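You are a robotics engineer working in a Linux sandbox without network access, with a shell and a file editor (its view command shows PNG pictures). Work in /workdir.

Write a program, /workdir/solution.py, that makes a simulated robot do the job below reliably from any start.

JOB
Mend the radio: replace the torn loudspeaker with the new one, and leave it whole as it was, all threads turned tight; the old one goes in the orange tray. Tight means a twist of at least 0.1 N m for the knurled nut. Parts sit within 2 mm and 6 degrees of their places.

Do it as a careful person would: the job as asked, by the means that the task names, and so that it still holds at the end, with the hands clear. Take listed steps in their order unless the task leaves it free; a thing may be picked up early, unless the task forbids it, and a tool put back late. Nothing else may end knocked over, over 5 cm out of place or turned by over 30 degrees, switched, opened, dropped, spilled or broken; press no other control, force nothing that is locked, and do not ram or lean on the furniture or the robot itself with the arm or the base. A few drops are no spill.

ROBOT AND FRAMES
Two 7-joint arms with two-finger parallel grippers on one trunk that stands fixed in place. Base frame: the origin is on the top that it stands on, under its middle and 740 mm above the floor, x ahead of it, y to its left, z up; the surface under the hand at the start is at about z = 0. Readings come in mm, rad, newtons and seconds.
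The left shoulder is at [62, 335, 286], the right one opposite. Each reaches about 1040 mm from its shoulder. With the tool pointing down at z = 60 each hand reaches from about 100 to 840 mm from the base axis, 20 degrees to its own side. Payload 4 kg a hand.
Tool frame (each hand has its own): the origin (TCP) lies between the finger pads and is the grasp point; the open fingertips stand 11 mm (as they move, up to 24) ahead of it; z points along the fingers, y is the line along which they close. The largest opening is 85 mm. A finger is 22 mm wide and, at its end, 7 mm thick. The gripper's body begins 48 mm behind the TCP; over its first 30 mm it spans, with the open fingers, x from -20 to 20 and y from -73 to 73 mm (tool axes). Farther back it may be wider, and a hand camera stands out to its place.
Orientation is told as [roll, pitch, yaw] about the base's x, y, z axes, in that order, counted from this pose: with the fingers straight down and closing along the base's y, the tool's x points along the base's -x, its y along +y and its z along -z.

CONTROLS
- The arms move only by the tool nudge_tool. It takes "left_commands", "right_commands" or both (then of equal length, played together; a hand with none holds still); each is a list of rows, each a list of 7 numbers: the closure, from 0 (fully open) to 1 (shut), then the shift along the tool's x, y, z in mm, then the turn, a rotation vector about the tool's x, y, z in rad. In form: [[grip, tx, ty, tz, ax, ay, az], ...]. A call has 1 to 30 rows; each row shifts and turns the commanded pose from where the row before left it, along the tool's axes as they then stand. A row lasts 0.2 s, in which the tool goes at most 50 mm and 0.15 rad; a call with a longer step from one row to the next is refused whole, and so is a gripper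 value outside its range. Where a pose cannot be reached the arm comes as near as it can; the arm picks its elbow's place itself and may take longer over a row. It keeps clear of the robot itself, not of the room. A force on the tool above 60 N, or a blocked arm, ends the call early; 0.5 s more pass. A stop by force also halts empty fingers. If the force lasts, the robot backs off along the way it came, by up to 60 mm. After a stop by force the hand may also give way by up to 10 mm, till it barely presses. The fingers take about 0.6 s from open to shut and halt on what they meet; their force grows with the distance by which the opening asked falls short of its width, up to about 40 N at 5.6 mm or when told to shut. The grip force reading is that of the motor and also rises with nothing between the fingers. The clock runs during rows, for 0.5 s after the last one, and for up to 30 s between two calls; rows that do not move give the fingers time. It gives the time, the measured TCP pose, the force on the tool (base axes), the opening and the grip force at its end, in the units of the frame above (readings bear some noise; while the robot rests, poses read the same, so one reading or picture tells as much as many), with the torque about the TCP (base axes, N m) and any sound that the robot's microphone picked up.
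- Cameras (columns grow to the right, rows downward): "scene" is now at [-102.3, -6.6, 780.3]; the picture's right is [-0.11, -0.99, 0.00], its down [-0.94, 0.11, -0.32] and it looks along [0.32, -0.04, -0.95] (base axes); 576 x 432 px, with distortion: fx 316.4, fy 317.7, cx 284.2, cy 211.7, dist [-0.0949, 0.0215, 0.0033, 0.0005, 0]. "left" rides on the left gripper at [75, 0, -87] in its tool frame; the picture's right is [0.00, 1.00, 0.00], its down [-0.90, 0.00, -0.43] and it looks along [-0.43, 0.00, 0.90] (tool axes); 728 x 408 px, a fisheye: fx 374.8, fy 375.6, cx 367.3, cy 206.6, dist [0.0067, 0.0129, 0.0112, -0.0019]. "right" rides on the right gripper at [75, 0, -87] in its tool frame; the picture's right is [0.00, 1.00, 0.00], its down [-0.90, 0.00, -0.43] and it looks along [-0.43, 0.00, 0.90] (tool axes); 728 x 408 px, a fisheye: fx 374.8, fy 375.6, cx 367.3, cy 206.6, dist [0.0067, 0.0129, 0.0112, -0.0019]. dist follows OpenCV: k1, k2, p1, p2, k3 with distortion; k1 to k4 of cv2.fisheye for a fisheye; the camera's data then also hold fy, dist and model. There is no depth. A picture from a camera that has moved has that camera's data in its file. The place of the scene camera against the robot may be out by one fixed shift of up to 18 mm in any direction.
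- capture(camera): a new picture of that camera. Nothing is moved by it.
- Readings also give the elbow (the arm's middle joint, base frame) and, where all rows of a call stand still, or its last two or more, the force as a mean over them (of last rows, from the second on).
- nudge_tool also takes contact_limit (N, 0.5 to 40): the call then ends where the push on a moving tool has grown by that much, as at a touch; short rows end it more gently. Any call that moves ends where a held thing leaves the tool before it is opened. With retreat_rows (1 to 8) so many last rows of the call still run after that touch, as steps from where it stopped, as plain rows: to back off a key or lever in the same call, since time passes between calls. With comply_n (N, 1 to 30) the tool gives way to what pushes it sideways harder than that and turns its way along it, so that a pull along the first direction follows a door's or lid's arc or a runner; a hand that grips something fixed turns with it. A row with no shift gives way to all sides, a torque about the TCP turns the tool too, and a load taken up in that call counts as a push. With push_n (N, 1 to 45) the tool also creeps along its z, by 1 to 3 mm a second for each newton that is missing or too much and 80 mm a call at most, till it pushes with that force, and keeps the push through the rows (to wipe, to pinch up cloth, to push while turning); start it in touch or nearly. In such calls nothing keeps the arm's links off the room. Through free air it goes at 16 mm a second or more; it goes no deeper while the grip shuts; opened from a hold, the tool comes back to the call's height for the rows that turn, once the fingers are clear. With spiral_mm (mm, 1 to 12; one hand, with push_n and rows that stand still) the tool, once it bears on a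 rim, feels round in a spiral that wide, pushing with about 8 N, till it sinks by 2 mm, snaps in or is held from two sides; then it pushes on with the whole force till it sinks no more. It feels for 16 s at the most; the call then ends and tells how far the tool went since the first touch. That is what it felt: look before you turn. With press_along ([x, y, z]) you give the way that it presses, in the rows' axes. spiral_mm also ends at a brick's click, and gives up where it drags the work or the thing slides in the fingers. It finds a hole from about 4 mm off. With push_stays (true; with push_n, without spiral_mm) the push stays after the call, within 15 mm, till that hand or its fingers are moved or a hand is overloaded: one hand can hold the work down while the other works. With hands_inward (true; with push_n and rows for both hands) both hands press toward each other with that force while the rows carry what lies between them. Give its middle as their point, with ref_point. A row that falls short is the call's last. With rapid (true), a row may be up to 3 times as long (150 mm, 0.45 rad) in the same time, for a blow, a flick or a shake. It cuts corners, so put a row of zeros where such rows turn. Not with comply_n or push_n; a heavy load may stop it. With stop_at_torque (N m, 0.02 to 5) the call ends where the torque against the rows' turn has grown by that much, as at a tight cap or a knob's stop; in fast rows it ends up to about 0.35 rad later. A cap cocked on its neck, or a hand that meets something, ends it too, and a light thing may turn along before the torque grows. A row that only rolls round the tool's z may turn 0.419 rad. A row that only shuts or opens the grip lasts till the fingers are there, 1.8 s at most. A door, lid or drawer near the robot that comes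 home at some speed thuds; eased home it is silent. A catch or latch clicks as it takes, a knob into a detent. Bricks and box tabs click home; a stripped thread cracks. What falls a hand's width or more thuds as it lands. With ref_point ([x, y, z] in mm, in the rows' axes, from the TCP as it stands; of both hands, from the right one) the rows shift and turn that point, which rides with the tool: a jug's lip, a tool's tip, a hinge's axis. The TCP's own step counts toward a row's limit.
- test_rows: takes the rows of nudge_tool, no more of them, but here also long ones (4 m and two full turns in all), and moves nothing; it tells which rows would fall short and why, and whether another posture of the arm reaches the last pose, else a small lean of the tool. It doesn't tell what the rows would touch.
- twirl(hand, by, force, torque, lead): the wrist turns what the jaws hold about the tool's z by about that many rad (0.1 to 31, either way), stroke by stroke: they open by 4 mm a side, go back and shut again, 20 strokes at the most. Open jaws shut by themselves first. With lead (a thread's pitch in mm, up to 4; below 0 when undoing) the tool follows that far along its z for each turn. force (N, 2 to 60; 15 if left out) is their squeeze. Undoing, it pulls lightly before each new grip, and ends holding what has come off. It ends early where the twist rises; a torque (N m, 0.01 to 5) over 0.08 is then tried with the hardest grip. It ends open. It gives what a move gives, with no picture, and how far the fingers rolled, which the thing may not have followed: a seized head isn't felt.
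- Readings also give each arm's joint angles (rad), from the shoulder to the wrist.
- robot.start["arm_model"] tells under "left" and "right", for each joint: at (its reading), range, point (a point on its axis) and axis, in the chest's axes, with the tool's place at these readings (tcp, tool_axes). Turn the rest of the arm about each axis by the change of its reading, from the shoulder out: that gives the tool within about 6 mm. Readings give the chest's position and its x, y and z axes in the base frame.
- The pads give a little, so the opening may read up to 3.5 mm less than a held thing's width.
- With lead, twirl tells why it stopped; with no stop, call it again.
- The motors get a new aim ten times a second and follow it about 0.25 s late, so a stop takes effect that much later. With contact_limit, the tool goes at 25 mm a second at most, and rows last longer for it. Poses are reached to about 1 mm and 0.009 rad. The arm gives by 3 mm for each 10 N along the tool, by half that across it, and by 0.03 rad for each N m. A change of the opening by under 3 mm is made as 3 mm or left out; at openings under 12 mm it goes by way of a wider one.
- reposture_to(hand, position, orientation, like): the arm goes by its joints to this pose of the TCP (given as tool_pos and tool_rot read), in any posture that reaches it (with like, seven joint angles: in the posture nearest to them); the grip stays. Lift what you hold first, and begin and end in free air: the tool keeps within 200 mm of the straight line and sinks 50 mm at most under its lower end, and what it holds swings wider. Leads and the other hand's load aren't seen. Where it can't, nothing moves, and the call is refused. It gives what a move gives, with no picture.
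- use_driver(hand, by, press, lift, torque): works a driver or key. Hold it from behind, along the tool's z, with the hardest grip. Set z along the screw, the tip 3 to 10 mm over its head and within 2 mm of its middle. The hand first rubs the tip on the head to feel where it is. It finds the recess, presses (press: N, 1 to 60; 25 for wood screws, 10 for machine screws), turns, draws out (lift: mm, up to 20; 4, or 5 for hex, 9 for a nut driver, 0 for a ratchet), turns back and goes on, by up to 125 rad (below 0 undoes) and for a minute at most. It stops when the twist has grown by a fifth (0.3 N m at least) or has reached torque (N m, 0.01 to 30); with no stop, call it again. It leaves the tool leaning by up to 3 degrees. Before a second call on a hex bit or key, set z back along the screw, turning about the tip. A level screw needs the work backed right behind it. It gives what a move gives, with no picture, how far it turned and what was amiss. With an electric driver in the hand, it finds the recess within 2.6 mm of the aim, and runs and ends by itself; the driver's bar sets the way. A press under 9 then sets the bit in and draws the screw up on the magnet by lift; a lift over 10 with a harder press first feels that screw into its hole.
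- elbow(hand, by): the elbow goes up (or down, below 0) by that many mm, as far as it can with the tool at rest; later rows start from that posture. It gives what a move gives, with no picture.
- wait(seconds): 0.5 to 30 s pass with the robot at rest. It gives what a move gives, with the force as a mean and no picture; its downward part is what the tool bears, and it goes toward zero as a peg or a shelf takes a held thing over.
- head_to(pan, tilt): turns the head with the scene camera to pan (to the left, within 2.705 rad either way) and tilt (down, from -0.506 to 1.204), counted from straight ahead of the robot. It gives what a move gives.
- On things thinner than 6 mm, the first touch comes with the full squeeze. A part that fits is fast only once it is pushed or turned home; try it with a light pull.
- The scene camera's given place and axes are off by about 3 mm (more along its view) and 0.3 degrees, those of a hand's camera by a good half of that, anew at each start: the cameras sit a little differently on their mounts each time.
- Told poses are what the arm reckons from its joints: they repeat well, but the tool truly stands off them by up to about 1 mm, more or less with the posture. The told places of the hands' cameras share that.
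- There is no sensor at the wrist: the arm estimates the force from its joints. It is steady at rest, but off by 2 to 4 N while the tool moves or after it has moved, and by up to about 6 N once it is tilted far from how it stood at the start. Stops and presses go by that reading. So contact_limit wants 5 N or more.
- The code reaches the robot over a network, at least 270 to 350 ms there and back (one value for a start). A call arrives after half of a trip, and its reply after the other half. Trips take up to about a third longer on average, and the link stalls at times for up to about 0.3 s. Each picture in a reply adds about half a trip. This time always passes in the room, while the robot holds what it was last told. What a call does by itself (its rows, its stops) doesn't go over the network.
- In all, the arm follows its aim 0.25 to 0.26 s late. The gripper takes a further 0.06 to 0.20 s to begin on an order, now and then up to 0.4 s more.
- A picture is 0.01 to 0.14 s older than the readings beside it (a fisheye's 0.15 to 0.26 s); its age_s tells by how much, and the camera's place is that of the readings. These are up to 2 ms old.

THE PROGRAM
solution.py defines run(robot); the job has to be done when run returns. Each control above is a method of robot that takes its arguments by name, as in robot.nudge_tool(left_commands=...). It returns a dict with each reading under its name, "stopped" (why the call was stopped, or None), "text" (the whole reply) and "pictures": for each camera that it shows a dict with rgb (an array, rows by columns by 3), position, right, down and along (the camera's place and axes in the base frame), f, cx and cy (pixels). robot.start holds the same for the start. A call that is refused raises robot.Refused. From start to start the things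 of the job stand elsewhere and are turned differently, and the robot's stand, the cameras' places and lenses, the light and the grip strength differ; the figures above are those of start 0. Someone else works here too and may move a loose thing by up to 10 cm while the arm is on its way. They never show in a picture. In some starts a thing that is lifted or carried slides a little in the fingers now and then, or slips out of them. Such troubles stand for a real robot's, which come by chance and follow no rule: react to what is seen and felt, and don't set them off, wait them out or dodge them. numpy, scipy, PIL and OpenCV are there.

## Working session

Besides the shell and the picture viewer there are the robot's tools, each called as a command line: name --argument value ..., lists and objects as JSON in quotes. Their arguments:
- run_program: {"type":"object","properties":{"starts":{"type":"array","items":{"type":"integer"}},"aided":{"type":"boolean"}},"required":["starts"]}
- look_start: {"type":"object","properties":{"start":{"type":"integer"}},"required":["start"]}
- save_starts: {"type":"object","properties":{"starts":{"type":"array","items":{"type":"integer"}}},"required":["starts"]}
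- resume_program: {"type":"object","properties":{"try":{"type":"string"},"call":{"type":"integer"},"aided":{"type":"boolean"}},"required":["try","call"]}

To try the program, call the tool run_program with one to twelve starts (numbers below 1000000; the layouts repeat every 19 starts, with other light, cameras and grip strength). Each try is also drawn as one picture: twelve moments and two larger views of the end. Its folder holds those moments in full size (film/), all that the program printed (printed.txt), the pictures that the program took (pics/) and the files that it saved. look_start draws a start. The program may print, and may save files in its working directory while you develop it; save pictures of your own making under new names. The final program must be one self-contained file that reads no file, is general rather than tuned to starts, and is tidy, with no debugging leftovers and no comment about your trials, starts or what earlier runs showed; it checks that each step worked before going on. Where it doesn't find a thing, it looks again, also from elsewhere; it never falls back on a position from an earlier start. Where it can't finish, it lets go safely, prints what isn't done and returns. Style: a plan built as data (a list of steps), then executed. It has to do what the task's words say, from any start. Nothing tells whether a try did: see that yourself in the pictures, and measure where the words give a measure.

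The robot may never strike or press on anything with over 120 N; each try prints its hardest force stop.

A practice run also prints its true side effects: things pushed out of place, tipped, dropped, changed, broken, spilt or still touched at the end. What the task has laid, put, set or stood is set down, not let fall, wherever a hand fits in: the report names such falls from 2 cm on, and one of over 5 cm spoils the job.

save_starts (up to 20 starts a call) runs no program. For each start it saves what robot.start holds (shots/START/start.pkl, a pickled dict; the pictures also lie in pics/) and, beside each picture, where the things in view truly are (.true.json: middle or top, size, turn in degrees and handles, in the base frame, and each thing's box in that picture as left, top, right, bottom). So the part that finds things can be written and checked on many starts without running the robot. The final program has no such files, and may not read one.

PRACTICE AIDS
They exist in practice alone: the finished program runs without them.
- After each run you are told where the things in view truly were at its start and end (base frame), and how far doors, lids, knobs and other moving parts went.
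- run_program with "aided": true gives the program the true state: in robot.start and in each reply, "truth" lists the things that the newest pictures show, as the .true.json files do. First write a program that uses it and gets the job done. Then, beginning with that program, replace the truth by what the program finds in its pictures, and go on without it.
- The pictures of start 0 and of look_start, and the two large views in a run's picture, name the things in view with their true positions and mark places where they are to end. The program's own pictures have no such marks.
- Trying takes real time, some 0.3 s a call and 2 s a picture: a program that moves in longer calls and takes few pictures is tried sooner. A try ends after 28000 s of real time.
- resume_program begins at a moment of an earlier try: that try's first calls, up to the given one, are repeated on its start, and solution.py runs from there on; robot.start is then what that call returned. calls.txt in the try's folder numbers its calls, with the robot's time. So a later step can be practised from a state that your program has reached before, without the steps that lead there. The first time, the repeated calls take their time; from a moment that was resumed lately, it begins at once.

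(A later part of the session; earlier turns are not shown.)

```bash
cd /workdir; D=$(ls -d runs/* | tail -1); echo $D; cat $D/printed.txt | sed 's/ q \[.*//' | cut -c1-200; tail -3 $D/calls.txt
```

```text
runs/012_start0
      T knurled nut [192.0, 46.0, 45.0] [19.0, 19.0, 8.0] -117.0 0 [41.0, 49.0]
      T knurled nut [200.0, -93.0, 40.0] [19.0, 19.0, 8.0] -87.0 0 [36.0, 44.0]
turns 5.52283940792615
      T knurled nut [191.0, 46.0, 45.0] [19.0, 19.0, 8.0] 58.0 0 [41.0, 49.0]
      T knurled nut [199.0, -94.0, 40.0] [19.0, 19.0, 8.0] -87.0 0 [36.0, 44.0]
jaw left t 159.9 pos [191.1, 46.0, 67.3] rot [ 0.29  0.17 10.2 ] F [-0.5, -0.2, -2.6] M [-0.07, -0.05, -0.11] w 19.1 gf 39.5
move left t 160.9 pos [191.5, 46.7, 70.6] rot [ 0.69  0.11 10.2 ] F [-0.9, 0.0, -6.5] M [0.17, -0.12, -0.16] w 18.7 gf 39.8
      T radio case [195.0, -23.0, 31.0] [190.0, 58.0, 58.0] -87.0 1 [0.0, 62.0]
      T knurled nut [192.0, 47.0, 49.0] [19.0, 19.0, 8.0] 57.0 1 [44.0, 53.0]
      T knurled nut [199.0, -93.0, 40.0] [19.0, 19.0, 8.0] -87.0 1 [36.0, 45.0]
move left t 162.0 pos [190.7, 45.0, 68.3] rot [ 0.23  0.23 10.08] F [0.1, 0.4, -1.9] M [-0.18, 0.11, -0.08] w 18.7 gf 40.4
jaw left t 163.2 pos [190.7, 44.8, 68.3] rot [ 0.11  0.23 10.2 ] F [0.6, -0.6, -0.3] M [-0.02, 0.15, -0.05] w 27.9 gf 0.1
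turns 6.032150246697438
      T knurled nut [191.0, 46.0, 46.0] [19.0, 19.0, 8.0] -124.0 0 [42.0, 50.0]
      T knurled nut [199.0, -94.0, 40.0] [19.0, 19.0, 8.0] -87.0 0 [36.0, 44.0]
jaw left t 171.1 pos [190.4, 45.2, 69.7] rot [ 0.11  0.   10.2 ] F [-1.4, 0.4, -0.7] M [-0.03, -0.19, -0.16] w 18.7 gf 39.5
move left t 172.1 pos [191.3, 45.5, 72.8] rot [ 0.52  0.   10.08] F [-2.3, -1.1, -5.4] M [0.27, -0.3, -0.15] w 18.7 gf 39.3
      T radio case [195.0, -24.0, 31.0] [190.0, 58.0, 58.0] -87.0 1 [0.0, 62.0]
      T knurled nut [191.0, 46.0, 49.0] [19.0, 19.0, 8.0] -124.0 1 [45.0, 53.0]
      T knurled nut [199.0, -94.0, 40.0] [19.0, 19.0, 8.0] -87.0 1 [36.0, 45.0]
move left t 173.2 pos [190.3, 44.4, 71.0] rot [-0.11  0.   10.2 ] F [-0.1, -0.5, -1.9] M [-0.05, -0.01, -0.05] w 18.7 gf 39.9
jaw left t 174.4 pos [190.3, 44.2, 71.0] rot [ 0.4  -0.11 10.2 ] F [0.4, 0.9, -0.5] M [-0.17, 0.17, -0.08] w 27.9 gf 0.0
turns 6.541461085468726
      T knurled nut [190.0, 45.0, 46.0] [19.0, 19.0, 8.0] 58.0 0 [42.0, 50.0]
      T knurled nut [199.0, -95.0, 40.0] [19.0, 19.0, 8.0] -86.0 0 [36.0, 44.0]
jaw left t 182.1 pos [190.3, 44.5, 71.4] rot [ 0.4   0.11 10.2 ] F [0.0, 0.6, -0.4] M [-0.08, 0.06, 0.0] w 18.7 gf 40.1
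move left t 183.1 pos [190.1, 45.0, 76.9] rot [ 0.29  0.11 10.2 ] F [-2.0, 0.2, 0.6] M [-0.08, -0.28, -0.03] w 18.7 gf 40.0
      T radio case [194.0, -25.0, 29.0] [190.0, 58.0, 58.0] -86.0 0 [0.0, 58.0]
      T knurled nut [189.0, 45.0, 51.0] [19.0, 19.0, 8.0] 57.0 0 [47.0, 56.0]
      T knurled nut [199.0, -95.0, 40.0] [19.0, 19.0, 8.0] -86.0 0 [36.0, 44.0]
move left t 184.2 pos [190.0, 44.3, 109.6] rot [ 0.4   0.11 10.2 ] F [-1.7, 2.0, -1.8] M [-0.4, -0.25, -0.03] w 18.7 gf 40.3
      T radio case [194.0, -25.0, 29.0] [190.0, 58.0, 58.0] -86.0 0 [0.0, 58.0]
      T knurled nut [189.0, 44.0, 84.0] [19.0, 19.0, 8.0] 57.0 0 [80.0, 88.0]
      T knurled nut [199.0, -95.0, 40.0] [19.0, 19.0, 8.0] -86.0 0 [36.0, 44.0]
move left t 190.0 pos [125.3, -3.4, 109.7] rot [  0.23  -0.11 179.91] F [0.6, -2.5, -0.4] M [0.32, 0.17, 0.04] w 18.7 gf 40.2
move left t 191.3 pos [124.8, -2.9, 31.2] rot [  0.23   0.   179.91] F [-0.7, 1.0, 0.1] M [-0.21, -0.01, 0.13] w 18.7 gf 39.2
move left t 192.7 pos [125.0, -2.7, 29.6] rot [  0.23   0.   179.91] F [-0.9, 1.3, 0.2] M [-0.25, -0.09, 0.14] w 18.7 gf 39.7
      ["stopped in row 3 (left hand): the force on the tool changed by as much as was asked; the commanded pose now lies on the row's line, as far along as the tool got"]
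jaw left t 194.0 pos [125.0, -2.9, 29.5] rot [  0.23   0.   179.91] F [-0.8, 1.0, -0.2] M [-0.25, -0.08, 0.14] w 36.1 gf 0.1
move left t 195.4 pos [125.0, -2.4, 109.8] rot [  0.23   0.   179.91] F [-0.7, -0.2, 0.4] M [-0.01, -0.08, 0.01] w 36.1 gf 0.0
move left t 199.7 pos [199.3, -94.4, 109.4] rot [-0.11 -0.11 90.01] F [-1.7, -0.3, -1.5] M [-0.11, -0.18, 0.09] w 36.1 gf 0.1
move left t 203.0 pos [198.9, -95.5, 111.4] rot [-0.23 -0.11  0.11] F [-0.7, 1.8, 0.1] M [-0.38, -0.03, -0.04] w 36.1 gf 0.0
move left t 204.9 pos [198.6, -94.4, 61.0] rot [-0.11 -0.11  0.29] F [0.8, 0.2, 0.5] M [-0.08, 0.14, -0.06] w 27.9 gf 0.0
turns 0.7003024033105205
      T knurled nut [125.0, -3.0, 4.0] [19.0, 19.0, 8.0] -133.0 0 [0.0, 8.0]
      T knurled nut [199.0, -95.0, 41.0] [19.0, 19.0, 8.0] 162.0 0 [37.0, 45.0]
turns 1.400604806621041
      T knurled nut [125.0, -3.0, 4.0] [19.0, 19.0, 8.0] -133.0 0 [0.0, 8.0]
      T knurled nut [199.0, -95.0, 41.0] [19.0, 19.0, 8.0] 52.0 0 [37.0, 45.0]
turns 2.1009072099315613
      T knurled nut [125.0, -3.0, 4.0] [19.0, 19.0, 8.0] -133.0 0 [0.0, 8.0]
      T knurled nut [199.0, -95.0, 42.0] [19.0, 19.0, 8.0] -64.0 0 [38.0, 46.0]
turns 2.801209613242082
      T knurled nut [125.0, -3.0, 4.0] [19.0, 19.0, 8.0] -133.0 0 [0.0, 8.0]
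      T knurled nut [199.0, -95.0, 43.0] [19.0, 19.0, 8.0] -173.0 0 [39.0, 47.0]
turns 3.501512016552602
      T knurled nut [125.0, -3.0, 4.0] [19.0, 19.0, 8.0] -133.0 0 [0.0, 8.0]
      T knurled nut [199.0, -96.0, 43.0] [19.0, 19.0, 8.0] 73.0 0 [39.0, 47.0]
turns 4.201814419863123
      T knurled nut [125.0, -3.0, 4.0] [19.0, 19.0, 8.0] -133.0 0 [0.0, 8.0]
      T knurled nut [199.0, -96.0, 44.0] [19.0, 19.0, 8.0] -36.0 0 [40.0, 48.0]
turns 4.9021168231736425
      T knurled nut [125.0, -3.0, 4.0] [19.0, 19.0, 8.0] -133.0 0 [0.0, 8.0]
      T knurled nut [199.0, -95.0, 45.0] [19.0, 19.0, 8.0] -152.0 0 [41.0, 49.0]
turns 5.602419226484162
      T knurled nut [125.0, -3.0, 4.0] [19.0, 19.0, 8.0] -133.0 0 [0.0, 8.0]
      T knurled nut [199.0, -95.0, 45.0] [19.0, 19.0, 8.0] 99.0 0 [41.0, 49.0]
turns 6.302721629794683
      T knurled nut [125.0, -3.0, 4.0] [19.0, 19.0, 8.0] -133.0 0 [0.0, 8.0]
      T knurled nut [200.0, -95.0, 46.0] [19.0, 19.0, 8.0] -16.0 0 [42.0, 50.0]
turns 7.003024033105203
      T knurled nut [125.0, -3.0, 4.0] [19.0, 19.0, 8.0] -133.0 0 [0.0, 8.0]
      T knurled nut [199.0, -96.0, 46.0] [19.0, 19.0, 8.0] -123.0 0 [42.0, 50.0]
jaw left t 291.0 pos [198.9, -95.0, 68.5] rot [-0.29  0.    0.34] F [-0.6, -1.0, -1.3] M [0.13, 0.07, 0.02] w 20.0 gf 39.8
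move left t 292.0 pos [198.6, -94.9, 73.0] rot [-0.29  0.    0.34] F [-1.2, 0.2, -2.6] M [-0.16, -0.08, -0.02] w 20.0 gf 40.1
      T radio case [191.0, -26.0, 29.0] [190.0, 58.0, 58.0] -84.0 0 [0.0, 58.0]
      T knurled nut [125.0, -3.0, 4.0] [19.0, 19.0, 8.0] -133.0 0 [0.0, 8.0]
      T knurled nut [199.0, -95.0, 51.0] [19.0, 19.0, 8.0] -123.0 1 [47.0, 55.0]
move left t 293.1 pos [199.9, -94.9, 110.9] rot [-0.29  0.    0.34] F [-0.8, 1.8, -1.4] M [-0.46, -0.13, 0.0] w 20.0 gf 40.2
      T radio case [191.0, -26.0, 29.0] [190.0, 58.0, 58.0] -84.0 0 [0.0, 58.0]
      T knurled nut [125.0, -3.0, 4.0] [19.0, 19.0, 8.0] -133.0 0 [0.0, 8.0]
      T knurled nut [200.0, -95.0, 89.0] [19.0, 19.0, 8.0] -123.0 1 [84.0, 93.0]
move left t 296.3 pos [198.4, -95.9, 109.3] rot [ 0.11 -0.17 89.67] F [-1.7, -0.4, -1.7] M [0.0, -0.07, -0.03] w 20.0 gf 40.0
move left t 299.4 pos [169.6, -149.6, 110.4] rot [ -0.11   0.   169.88] F [-1.1, 0.5, -0.9] M [-0.07, -0.12, 0.01] w 20.0 gf 39.4
move left t 300.8 pos [170.7, -149.8, 30.6] rot [ -0.11   0.   170.28] F [-1.7, 0.9, -1.1] M [-0.12, -0.21, 0.0] w 20.0 gf 39.4
move left t 302.6 pos [170.5, -150.7, 26.5] rot [  0.     0.   170.28] F [0.5, 1.1, 0.5] M [-0.22, 0.3, 0.06] w 20.0 gf 39.6
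      ["stopped in row 4 (left hand): the force on the tool changed by as much as was asked; the commanded pose now lies on the row's line, as far along as the tool got"]
jaw left t 303.8 pos [170.7, -150.8, 26.5] rot [ -0.11   0.   170.23] F [0.9, 1.2, -0.1] M [-0.31, 0.31, 0.04] w 35.6 gf 0.1
move left t 305.3 pos [169.2, -149.4, 110.2] rot [  0.     0.   170.28] F [0.0, -1.5, -1.8] M [0.11, 0.05, -0.07] w 35.6 gf 0.1
move left t 307.9 pos [199.9, 101.0, 250.0] rot [  0.     0.   170.28] F [0.9, 0.5, -1.2] M [-0.24, 0.16, -0.06] w 35.6 gf 0.1
move left t 310.9 pos [302.0, 328.3, 320.1] rot [ -0.11   0.   170.23] F [-1.1, 0.1, -1.4] M [-0.19, -0.09, -0.03] w 35.6 gf 0.0
move right t 314.3 pos [200.2, -49.6, 249.9] rot [ -0.23   0.   -90.01] F [-1.3, -0.6, 0.0] M [0.33, -0.17, 0.13] w 77.2 gf 0.0
move right t 315.9 pos [195.1, -24.8, 121.0] rot [  0.17  -0.11 -87.09] F [-0.7, -0.7, -0.4] M [0.36, -0.23, 0.0] w 77.2 gf 0.1
      T radio case [191.0, -23.0, 29.0] [190.0, 58.0, 58.0] -84.0 0 [0.0, 58.0]
      T new loudspeaker [163.0, 142.0, 12.0] [46.0, 46.0, 23.0] -171.0 0 [0.0, 23.0]
      T speaker grille [191.0, -23.0, 34.0] [49.0, 49.0, 11.0] -84.0 0 [28.0, 39.0]
      T radio front panel [191.0, -22.0, 29.0] [190.0, 58.0, 14.0] -84.0 0 [22.0, 36.0]
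      T knurled nut [125.0, -3.0, 4.0] [19.0, 19.0, 8.0] -133.0 0 [0.0, 8.0]
      T radio knob [125.0, 49.0, 8.0] [24.0, 24.0, 16.0] -152.0 0 [0.0, 16.0]
      T knurled nut [171.0, -150.0, 4.0] [19.0, 19.0, 8.0] 47.0 0 [0.0, 8.0]
      T radio knob [128.0, -55.0, 8.0] [24.0, 24.0, 16.0] -15.0 0 [0.0, 16.0]
      T orange tray [80.0, -190.0, 13.0] [110.0, 90.0, 26.0] -90.0 0 [0.0, 26.0]
move right t 317.7 pos [191.1, -22.0, 43.5] rot [  0.    -0.11 -83.82] F [-1.8, -1.1, 0.5] M [0.35, -0.09, -0.01] w 77.2 gf 0.0
jaw right t 319.6 pos [191.2, -21.9, 43.9] rot [  0.11   0.   -83.82] F [-1.8, -1.1, 0.7] M [0.37, -0.09, 0.0] w 58.1 gf 39.7
lift right t 321.4 pos [191.1, -21.4, 46.9] rot [  0.11  -0.11 -83.82] F [-0.5, -1.2, -0.4] M [0.22, 0.14, -0.11] w 58.1 gf 40.3
      T radio case [191.0, -23.0, 29.0] [190.0, 58.0, 58.0] -84.0 0 [0.0, 58.0]
      T speaker grille [191.0, -23.0, 34.0] [49.0, 49.0, 11.0] -84.0 0 [28.0, 39.0]
      T radio front panel [191.0, -22.0, 32.0] [190.0, 58.0, 14.0] -84.0 0 [25.0, 39.0]
lift right t 322.7 pos [191.3, -21.0, 51.9] rot [  0.17   0.   -83.82] F [-0.7, -0.3, -1.3] M [0.18, 0.14, -0.15] w 58.1 gf 40.1
      T radio case [191.0, -22.0, 29.0] [190.0, 58.0, 58.0] -84.0 0 [0.0, 58.0]
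      T speaker grille [191.0, -22.0, 34.0] [49.0, 49.0, 11.0] -84.0 0 [28.0, 39.0]
      T radio front panel [191.0, -22.0, 37.0] [190.0, 58.0, 14.0] -84.0 0 [30.0, 44.0]
lift right t 323.9 pos [191.0, -21.4, 55.7] rot [  0.11   0.   -83.82] F [-0.6, -1.0, -0.7] M [0.4, 0.08, -0.16] w 58.1 gf 39.3
      T radio case [191.0, -22.0, 29.0] [190.0, 58.0, 58.0] -84.0 0 [0.0, 58.0]
      T speaker grille [191.0, -22.0, 34.0] [49.0, 49.0, 11.0] -84.0 0 [28.0, 39.0]
      T radio front panel [191.0, -22.0, 41.0] [190.0, 58.0, 14.0] -84.0 0 [34.0, 48.0]
move right t 325.2 pos [191.4, -22.4, 110.2] rot [  0.17   0.   -83.82] F [0.1, 0.2, -1.6] M [0.07, 0.1, -0.04] w 58.1 gf 40.0
      T radio case [191.0, -22.0, 29.0] [190.0, 58.0, 58.0] -84.0 0 [0.0, 58.0]
      T new loudspeaker [163.0, 142.0, 12.0] [46.0, 46.0, 23.0] -171.0 0 [0.0, 23.0]
      T clamp ring [191.0, -23.0, 29.0] [78.0, 50.0, 4.0] -84.0 0 [27.0, 31.0]
      T speaker grille [191.0, -22.0, 34.0] [49.0, 49.0, 11.0] -84.0 0 [28.0, 39.0]
      T radio front panel [191.0, -23.0, 95.0] [190.0, 58.0, 14.0] -84.0 0 [88.0, 102.0]
      T knurled nut [125.0, -3.0, 4.0] [19.0, 19.0, 8.0] -133.0 0 [0.0, 8.0]
      T radio knob [125.0, 49.0, 8.0] [24.0, 24.0, 16.0] -152.0 0 [0.0, 16.0]
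      T knurled nut [171.0, -150.0, 4.0] [19.0, 19.0, 8.0] 47.0 0 [0.0, 8.0]
      T radio knob [128.0, -55.0, 8.0] [24.0, 24.0, 16.0] -15.0 0 [0.0, 16.0]
      T orange tray [80.0, -190.0, 13.0] [110.0, 90.0, 26.0] -90.0 0 [0.0, 26.0]
move right t 327.4 pos [219.5, -149.5, 109.6] rot [  0.11   0.11 -83.82] F [-0.9, 0.3, -0.9] M [0.12, -0.14, -0.18] w 58.1 gf 39.5
move right t 330.6 pos [329.7, -290.8, 108.8] rot [  0.11  -0.17 179.91] F [-1.6, 0.9, -1.7] M [-0.1, -0.24, 0.03] w 58.1 gf 40.3
move right t 331.7 pos [329.8, -289.7, 110.6] rot [   0.11   -0.17 -180.02] F [-0.5, 0.2, -1.3] M [0.03, -0.12, -0.03] w 58.1 gf 39.8
move right t 333.2 pos [331.0, -289.9, 28.1] rot [   0.     -0.92 -180.02] F [-0.2, 0.6, 5.5] M [-0.04, 0.5, 0.18] w 58.1 gf 40.1
move right t 334.9 pos [329.6, -290.3, 23.5] rot [  -0.23   -0.29 -179.68] F [-3.0, 0.2, -0.1] M [0.26, -0.41, 0.15] w 58.1 gf 39.5
      ["stopped in row 4 (right hand): the force on the tool changed by as much as was asked; the commanded pose now lies on the row's line, as far along as the tool got"]
jaw right t 336.4 pos [330.3, -289.6, 23.5] rot [  -0.4    -0.23 -179.79] F [-3.9, -0.6, 0.3] M [0.27, -0.46, 0.32] w 80.7 gf 0.6
move right t 337.9 pos [330.5, -289.4, 109.6] rot [ -0.29   0.11 180.02] F [-0.4, -0.4, -1.2] M [0.28, -0.11, -0.07] w 80.7 gf 0.1
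move right t 340.3 pos [219.3, -149.5, 110.1] rot [   0.29   -0.17 -119.81] F [-0.6, 0.1, -0.1] M [0.19, -0.22, 0.04] w 80.7 gf 0.0
move right t 342.3 pos [195.4, -14.1, 84.9] rot [ -0.11   0.23 -87.09] F [-0.5, -1.8, 0.3] M [0.52, 0.06, 0.01] w 80.7 gf 0.1
      T radio case [190.0, -23.0, 29.0] [190.0, 58.0, 58.0] -83.0 0 [0.0, 58.0]
      T new loudspeaker [143.0, 132.0, 12.0] [46.0, 46.0, 23.0] -173.0 0 [0.0, 23.0]
      T clamp ring [190.0, -24.0, 29.0] [78.0, 50.0, 4.0] -83.0 0 [27.0, 31.0]
      T speaker grille [190.0, -23.0, 34.0] [49.0, 49.0, 11.0] -83.0 0 [28.0, 39.0]
      T radio front panel [329.0, -291.0, 7.0] [190.0, 58.0, 14.0] 180.0 0 [0.0, 14.0]
      T knurled nut [125.0, -3.0, 4.0] [19.0, 19.0, 8.0] -133.0 0 [0.0, 8.0]
      T radio knob [125.0, 49.0, 8.0] [24.0, 24.0, 16.0] -152.0 0 [0.0, 16.0]
      T knurled nut [171.0, -150.0, 4.0] [19.0, 19.0, 8.0] 47.0 0 [0.0, 8.0]
      T radio knob [128.0, -55.0, 8.0] [24.0, 24.0, 16.0] -15.0 0 [0.0, 16.0]
      T orange tray [80.0, -190.0, 13.0] [110.0, 90.0, 26.0] -90.0 0 [0.0, 26.0]
move right t 345.9 pos [215.5, -24.4, 84.4] rot [0.   0.06 0.  ] F [-1.9, 0.2, -0.1] M [0.04, -0.12, 0.21] w 80.7 gf 0.1
      T radio case [190.0, -23.0, 29.0] [190.0, 58.0, 58.0] -83.0 0 [0.0, 58.0]
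      T new loudspeaker [143.0, 132.0, 12.0] [46.0, 46.0, 23.0] -173.0 0 [0.0, 23.0]
      T clamp ring [190.0, -24.0, 29.0] [78.0, 50.0, 4.0] -83.0 0 [27.0, 31.0]
      T speaker grille [190.0, -23.0, 34.0] [49.0, 49.0, 11.0] -83.0 0 [28.0, 39.0]
      T radio front panel [329.0, -291.0, 7.0] [190.0, 58.0, 14.0] 180.0 0 [0.0, 14.0]
      T knurled nut [125.0, -3.0, 4.0] [19.0, 19.0, 8.0] -133.0 0 [0.0, 8.0]
      T radio knob [125.0, 49.0, 8.0] [24.0, 24.0, 16.0] -152.0 0 [0.0, 16.0]
      T knurled nut [171.0, -150.0, 4.0] [19.0, 19.0, 8.0] 47.0 0 [0.0, 8.0]
      T radio knob [128.0, -55.0, 8.0] [24.0, 24.0, 16.0] -15.0 0 [0.0, 16.0]
      T orange tray [80.0, -190.0, 13.0] [110.0, 90.0, 26.0] -90.0 0 [0.0, 26.0]
134 342.7 s capture
135 345.9 s nudge_tool
136 346.2 s capture
```

```bash
cd /workdir; ls; ls dev runs runs/012_start0 runs/012_start0/film; cat dev/base.py; cat dev/cam.py; cat dev/mont.py
```

```text
dev
pics
runs
shots
solution.py
start0
dev:
base.py
cam.py
e1.py
e2.py
e3.py
e4.py
e5.py
e6.py
e7.py
e8.py
e9.py
mont.py

runs:
002_start1
003_start5
004_start8
005_start0
006_start0
007_start0
008_start0
009_start0
010_start0
011_start0
012_start0

runs/012_start0:
calls.txt
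film
film.png
i0.pkl
i1.pkl
n3.pkl
n4.pkl
n5.pkl
p0.pkl
p1.pkl
p2.pkl
pics
printed.txt
solution.py

runs/012_start0/film:
00_85s.png
01_102s.png
02_119s.png
03_135s.png
04_152s.png
05_170s.png
06_191s.png
07_213s.png
08_247s.png
09_281s.png
10_314s.png
11_347s.png
import numpy as np, cv2, pickle, os, time
from scipy.spatial.transform import Rotation as Rot
np.set_printoptions(precision=2, suppress=True, linewidth=160)
R0 = np.diag([-1.0, 1.0, -1.0])
def rot_of(rpy): return Rot.from_euler('xyz', rpy).as_matrix() @ R0
def rpy_of(R): return Rot.from_matrix(R @ R0).as_euler('xyz')
def down(yaw, pitch=0.0, roll=0.0):
    return Rot.from_euler('xyz', [np.radians(roll), np.radians(pitch), np.radians(yaw)]).as_matrix() @ R0
class Bot:
    def __init__(s, robot):
        s.r = robot; s.last = robot.start; s.grip = {h: 1 - robot.start[h + '_grip_width'] / 85.0 if robot.start[h + '_grip_width']<84 else 0.0 for h in ('left', 'right')}; s.n = 0
    def pos(s, h): return np.array(s.last[h + '_tool_pos'], float)
    def rot(s, h): return rot_of(s.last[h + '_tool_rot'])
    def rep(s, h, tag=''):
        r = s.last
        print(tag, h, 't', r['time'], 'pos', r[h + '_tool_pos'], 'rot', np.degrees(r[h + '_tool_rot']), 'F', r[h + '_wrist_force'], 'M', r[h + '_moment'], 'w', r[h + '_grip_width'], 'gf', r[h + '_gripper_force'], 'q', np.array(r[h+'_joint angles']), 'e', np.round(r[h+'_elbow']))
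        ex = [l for l in r['text'].split('\n') if not l.startswith(('left_', 'right_', 'time', 'chest', 'head', 'pictures', 'left joints', 'right joints'))]
        if ex: print('     ', ex)
    def rows(s, h, p, R=None, grip=None, step=40.0, astep=0.14, p0=None, Ra=None):
        p0 = s.pos(h) if p0 is None else p0; Ra = s.rot(h) if Ra is None else Ra
        R = Ra if R is None else R
        g = s.grip[h] if grip is None else grip
        rv = Rot.from_matrix(Ra.T @ R).as_rotvec()
        d = np.asarray(p, float) - p0
        n = int(max(1, np.ceil(np.linalg.norm(d) / step), np.ceil(np.linalg.norm(rv) / astep)))
        out = []
        for i in range(n):
            Ri = Ra @ Rot.from_rotvec(rv * i / n).as_matrix()
            out.append([float(g)] + list(map(float, Ri.T @ d / n)) + list(map(float, rv / n)))
        return out
    def send(s, h, rows, **kw):
        for i in range(0, len(rows), 30):
            s.last = s.r.nudge_tool(**{h + '_commands': rows[i:i + 30]}, **kw)
            s.grip[h] = rows[i:i+30][-1][0]
            if s.last['stopped']: break
        return s.last
    def move(s, h, p, R=None, grip=None, step=40.0, tag='move', **kw):
        s.send(h, s.rows(h, p, R, grip, step), **kw); s.rep(h, tag); return s.last
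    def jaw(s, h, width, tag='jaw'):
        s.send(h, [[float(np.clip(1 - width / 85.0, 0, 1)), 0, 0, 0, 0, 0, 0]]); s.rep(h, tag); return s.last
    def snap(s, cam, name=None):
        r = s.r.capture(camera=cam)
        p = r['pictures'][cam]
        if name:
            pickle.dump({'pic': p, 'read': {k: v for k, v in r.items() if k != 'pictures'}}, open(name + '.pkl', 'wb'))
        s.cap = r
        return p
    def truth(s, cam='scene', names=None):
        s.snap(cam)
        for t in s.cap.get('truth', []):
            if 'centre' in t and t['name'] not in ('leaflet',) and (names is None or any(n in t['name'] for n in names)):
                print('      T', t['name'], t['centre'], t['size'], t['yaw'], t['tilt'], t['foot_top_z'])
        return s.cap.get('truth', [])
    def tr(s, names=None, r=None):
        for t in (r or s.last).get('truth', []):
            if 'centre' in t and t['name'] not in ('leaflet',) and (names is None or any(n in t['name'] for n in names)):
                print('      T', t['name'], t['centre'], t['size'], t['yaw'], t['tilt'], t['foot_top_z'])
    def test(s, h, p, R, n=20):
        p0 = s.pos(h); d = np.linalg.norm(np.asarray(p) - p0)
        ang = np.linalg.norm(Rot.from_matrix(s.rot(h).T @ R).as_rotvec())
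        rows = s.rows(h, p, R, step=d / n + 1e-3, astep=ang / n + 1e-3)
        r = s.r.test_rows(**{h + '_commands': rows}); print('test', h, p, len(rows), r['text']); return r
    def both(s, pl, Rl, pr, Rr, gl=None, gr=None, **kw):
        a = s.rows('left', pl, Rl, gl); c = s.rows('right', pr, Rr, gr)
        n = max(len(a), len(c))
        a += [[a[-1][0]] + [0] * 6] * (n - len(a)); c += [[c[-1][0]] + [0] * 6] * (n - len(c))
        s.last = s.r.nudge_tool(left_commands=a, right_commands=c, **kw); s.grip = {'left': a[-1][0], 'right': c[-1][0]}
        s.rep('left', 'both'); s.rep('right', 'both')
def lean(R, toward_deg, by_deg):
    """lean the tool so that the wrist goes toward the given compass direction"""
    a = np.radians(toward_deg)
    return Rot.from_rotvec(np.radians(by_deg) * np.array([-np.sin(a), np.cos(a), 0])).as_matrix() @ R
import numpy as np, cv2
def project(pic, P):
    P=np.asarray(P,float); d=P-np.asarray(pic['position'])
    x=d@np.asarray(pic['right']); y=d@np.asarray(pic['down']); z=d@np.asarray(pic['along']); k=pic['dist']
    if pic['model']=='fisheye':
        r=np.hypot(x,y)+1e-9; t=np.arctan2(r,z); t2=t*t
        s=t*(1+t2*(k[0]+t2*(k[1]+t2*(k[2]+t2*k[3]))))/r
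        u,v=x*s,y*s
    else:
        z=np.maximum(z,1e-3); a,b=x/z,y/z; r2=np.minimum(a*a+b*b,4); s=1+r2*(k[0]+r2*(k[1]+r2*k[4]))
        u=a*s+2*k[2]*a*b+k[3]*(r2+2*a*a); v=b*s+k[2]*(r2+2*b*b)+2*k[3]*a*b
    return np.stack([pic['cx']+pic['f']*u,pic['cy']+pic['fy']*v],-1)
def ortho(pic,z,x0,x1,y0,y1,res):
    xs=np.arange(x1,x0,-res); ys=np.arange(y1,y0,-res)
    X,Y=np.meshgrid(xs,ys,indexing='ij')
    uv=project(pic,np.stack([X,Y,np.full_like(X,z)],-1)).astype(np.float32)
    return cv2.remap(pic['rgb'],uv[...,0],uv[...,1],cv2.INTER_CUBIC)
import sys,pickle,cv2,numpy as np
def load(f):
    if f.endswith('.pkl'): return pickle.load(open(f,'rb'))['pic']['rgb'][:,:,::-1]
    return cv2.imread(f)
def mont(fs,out,cols=2,scale=1.0,flip=True):
    ims=[]
    for f in fs:
        i=load(f)
        if flip and i.shape[1]==728: i=i[::-1,::-1]
        i=np.ascontiguousarray(i)
        if i.shape[:2]!=(408,728):
            j=np.zeros((408,728,3),np.uint8); k=cv2.resize(i,(int(i.shape[1]*408/i.shape[0]),408)); j[:,:k.shape[1]]=k[:,:728]; i=j
        i=cv2.resize(i,None,fx=scale,fy=scale,interpolation=cv2.INTER_CUBIC)
        cv2.putText(i,f.split('/')[-1],(5,18),0,0.55,(0,255,0),1)
        ims.append(i)
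    while len(ims)%cols: ims.append(ims[0]*0)
    cv2.imwrite(out,np.vstack([np.hstack(ims[r:r+cols]) for r in range(0,len(ims),cols)]))
if __name__=='__main__':
    mont(sys.argv[4:],sys.argv[1],int(sys.argv[2]),float(sys.argv[3]))
```

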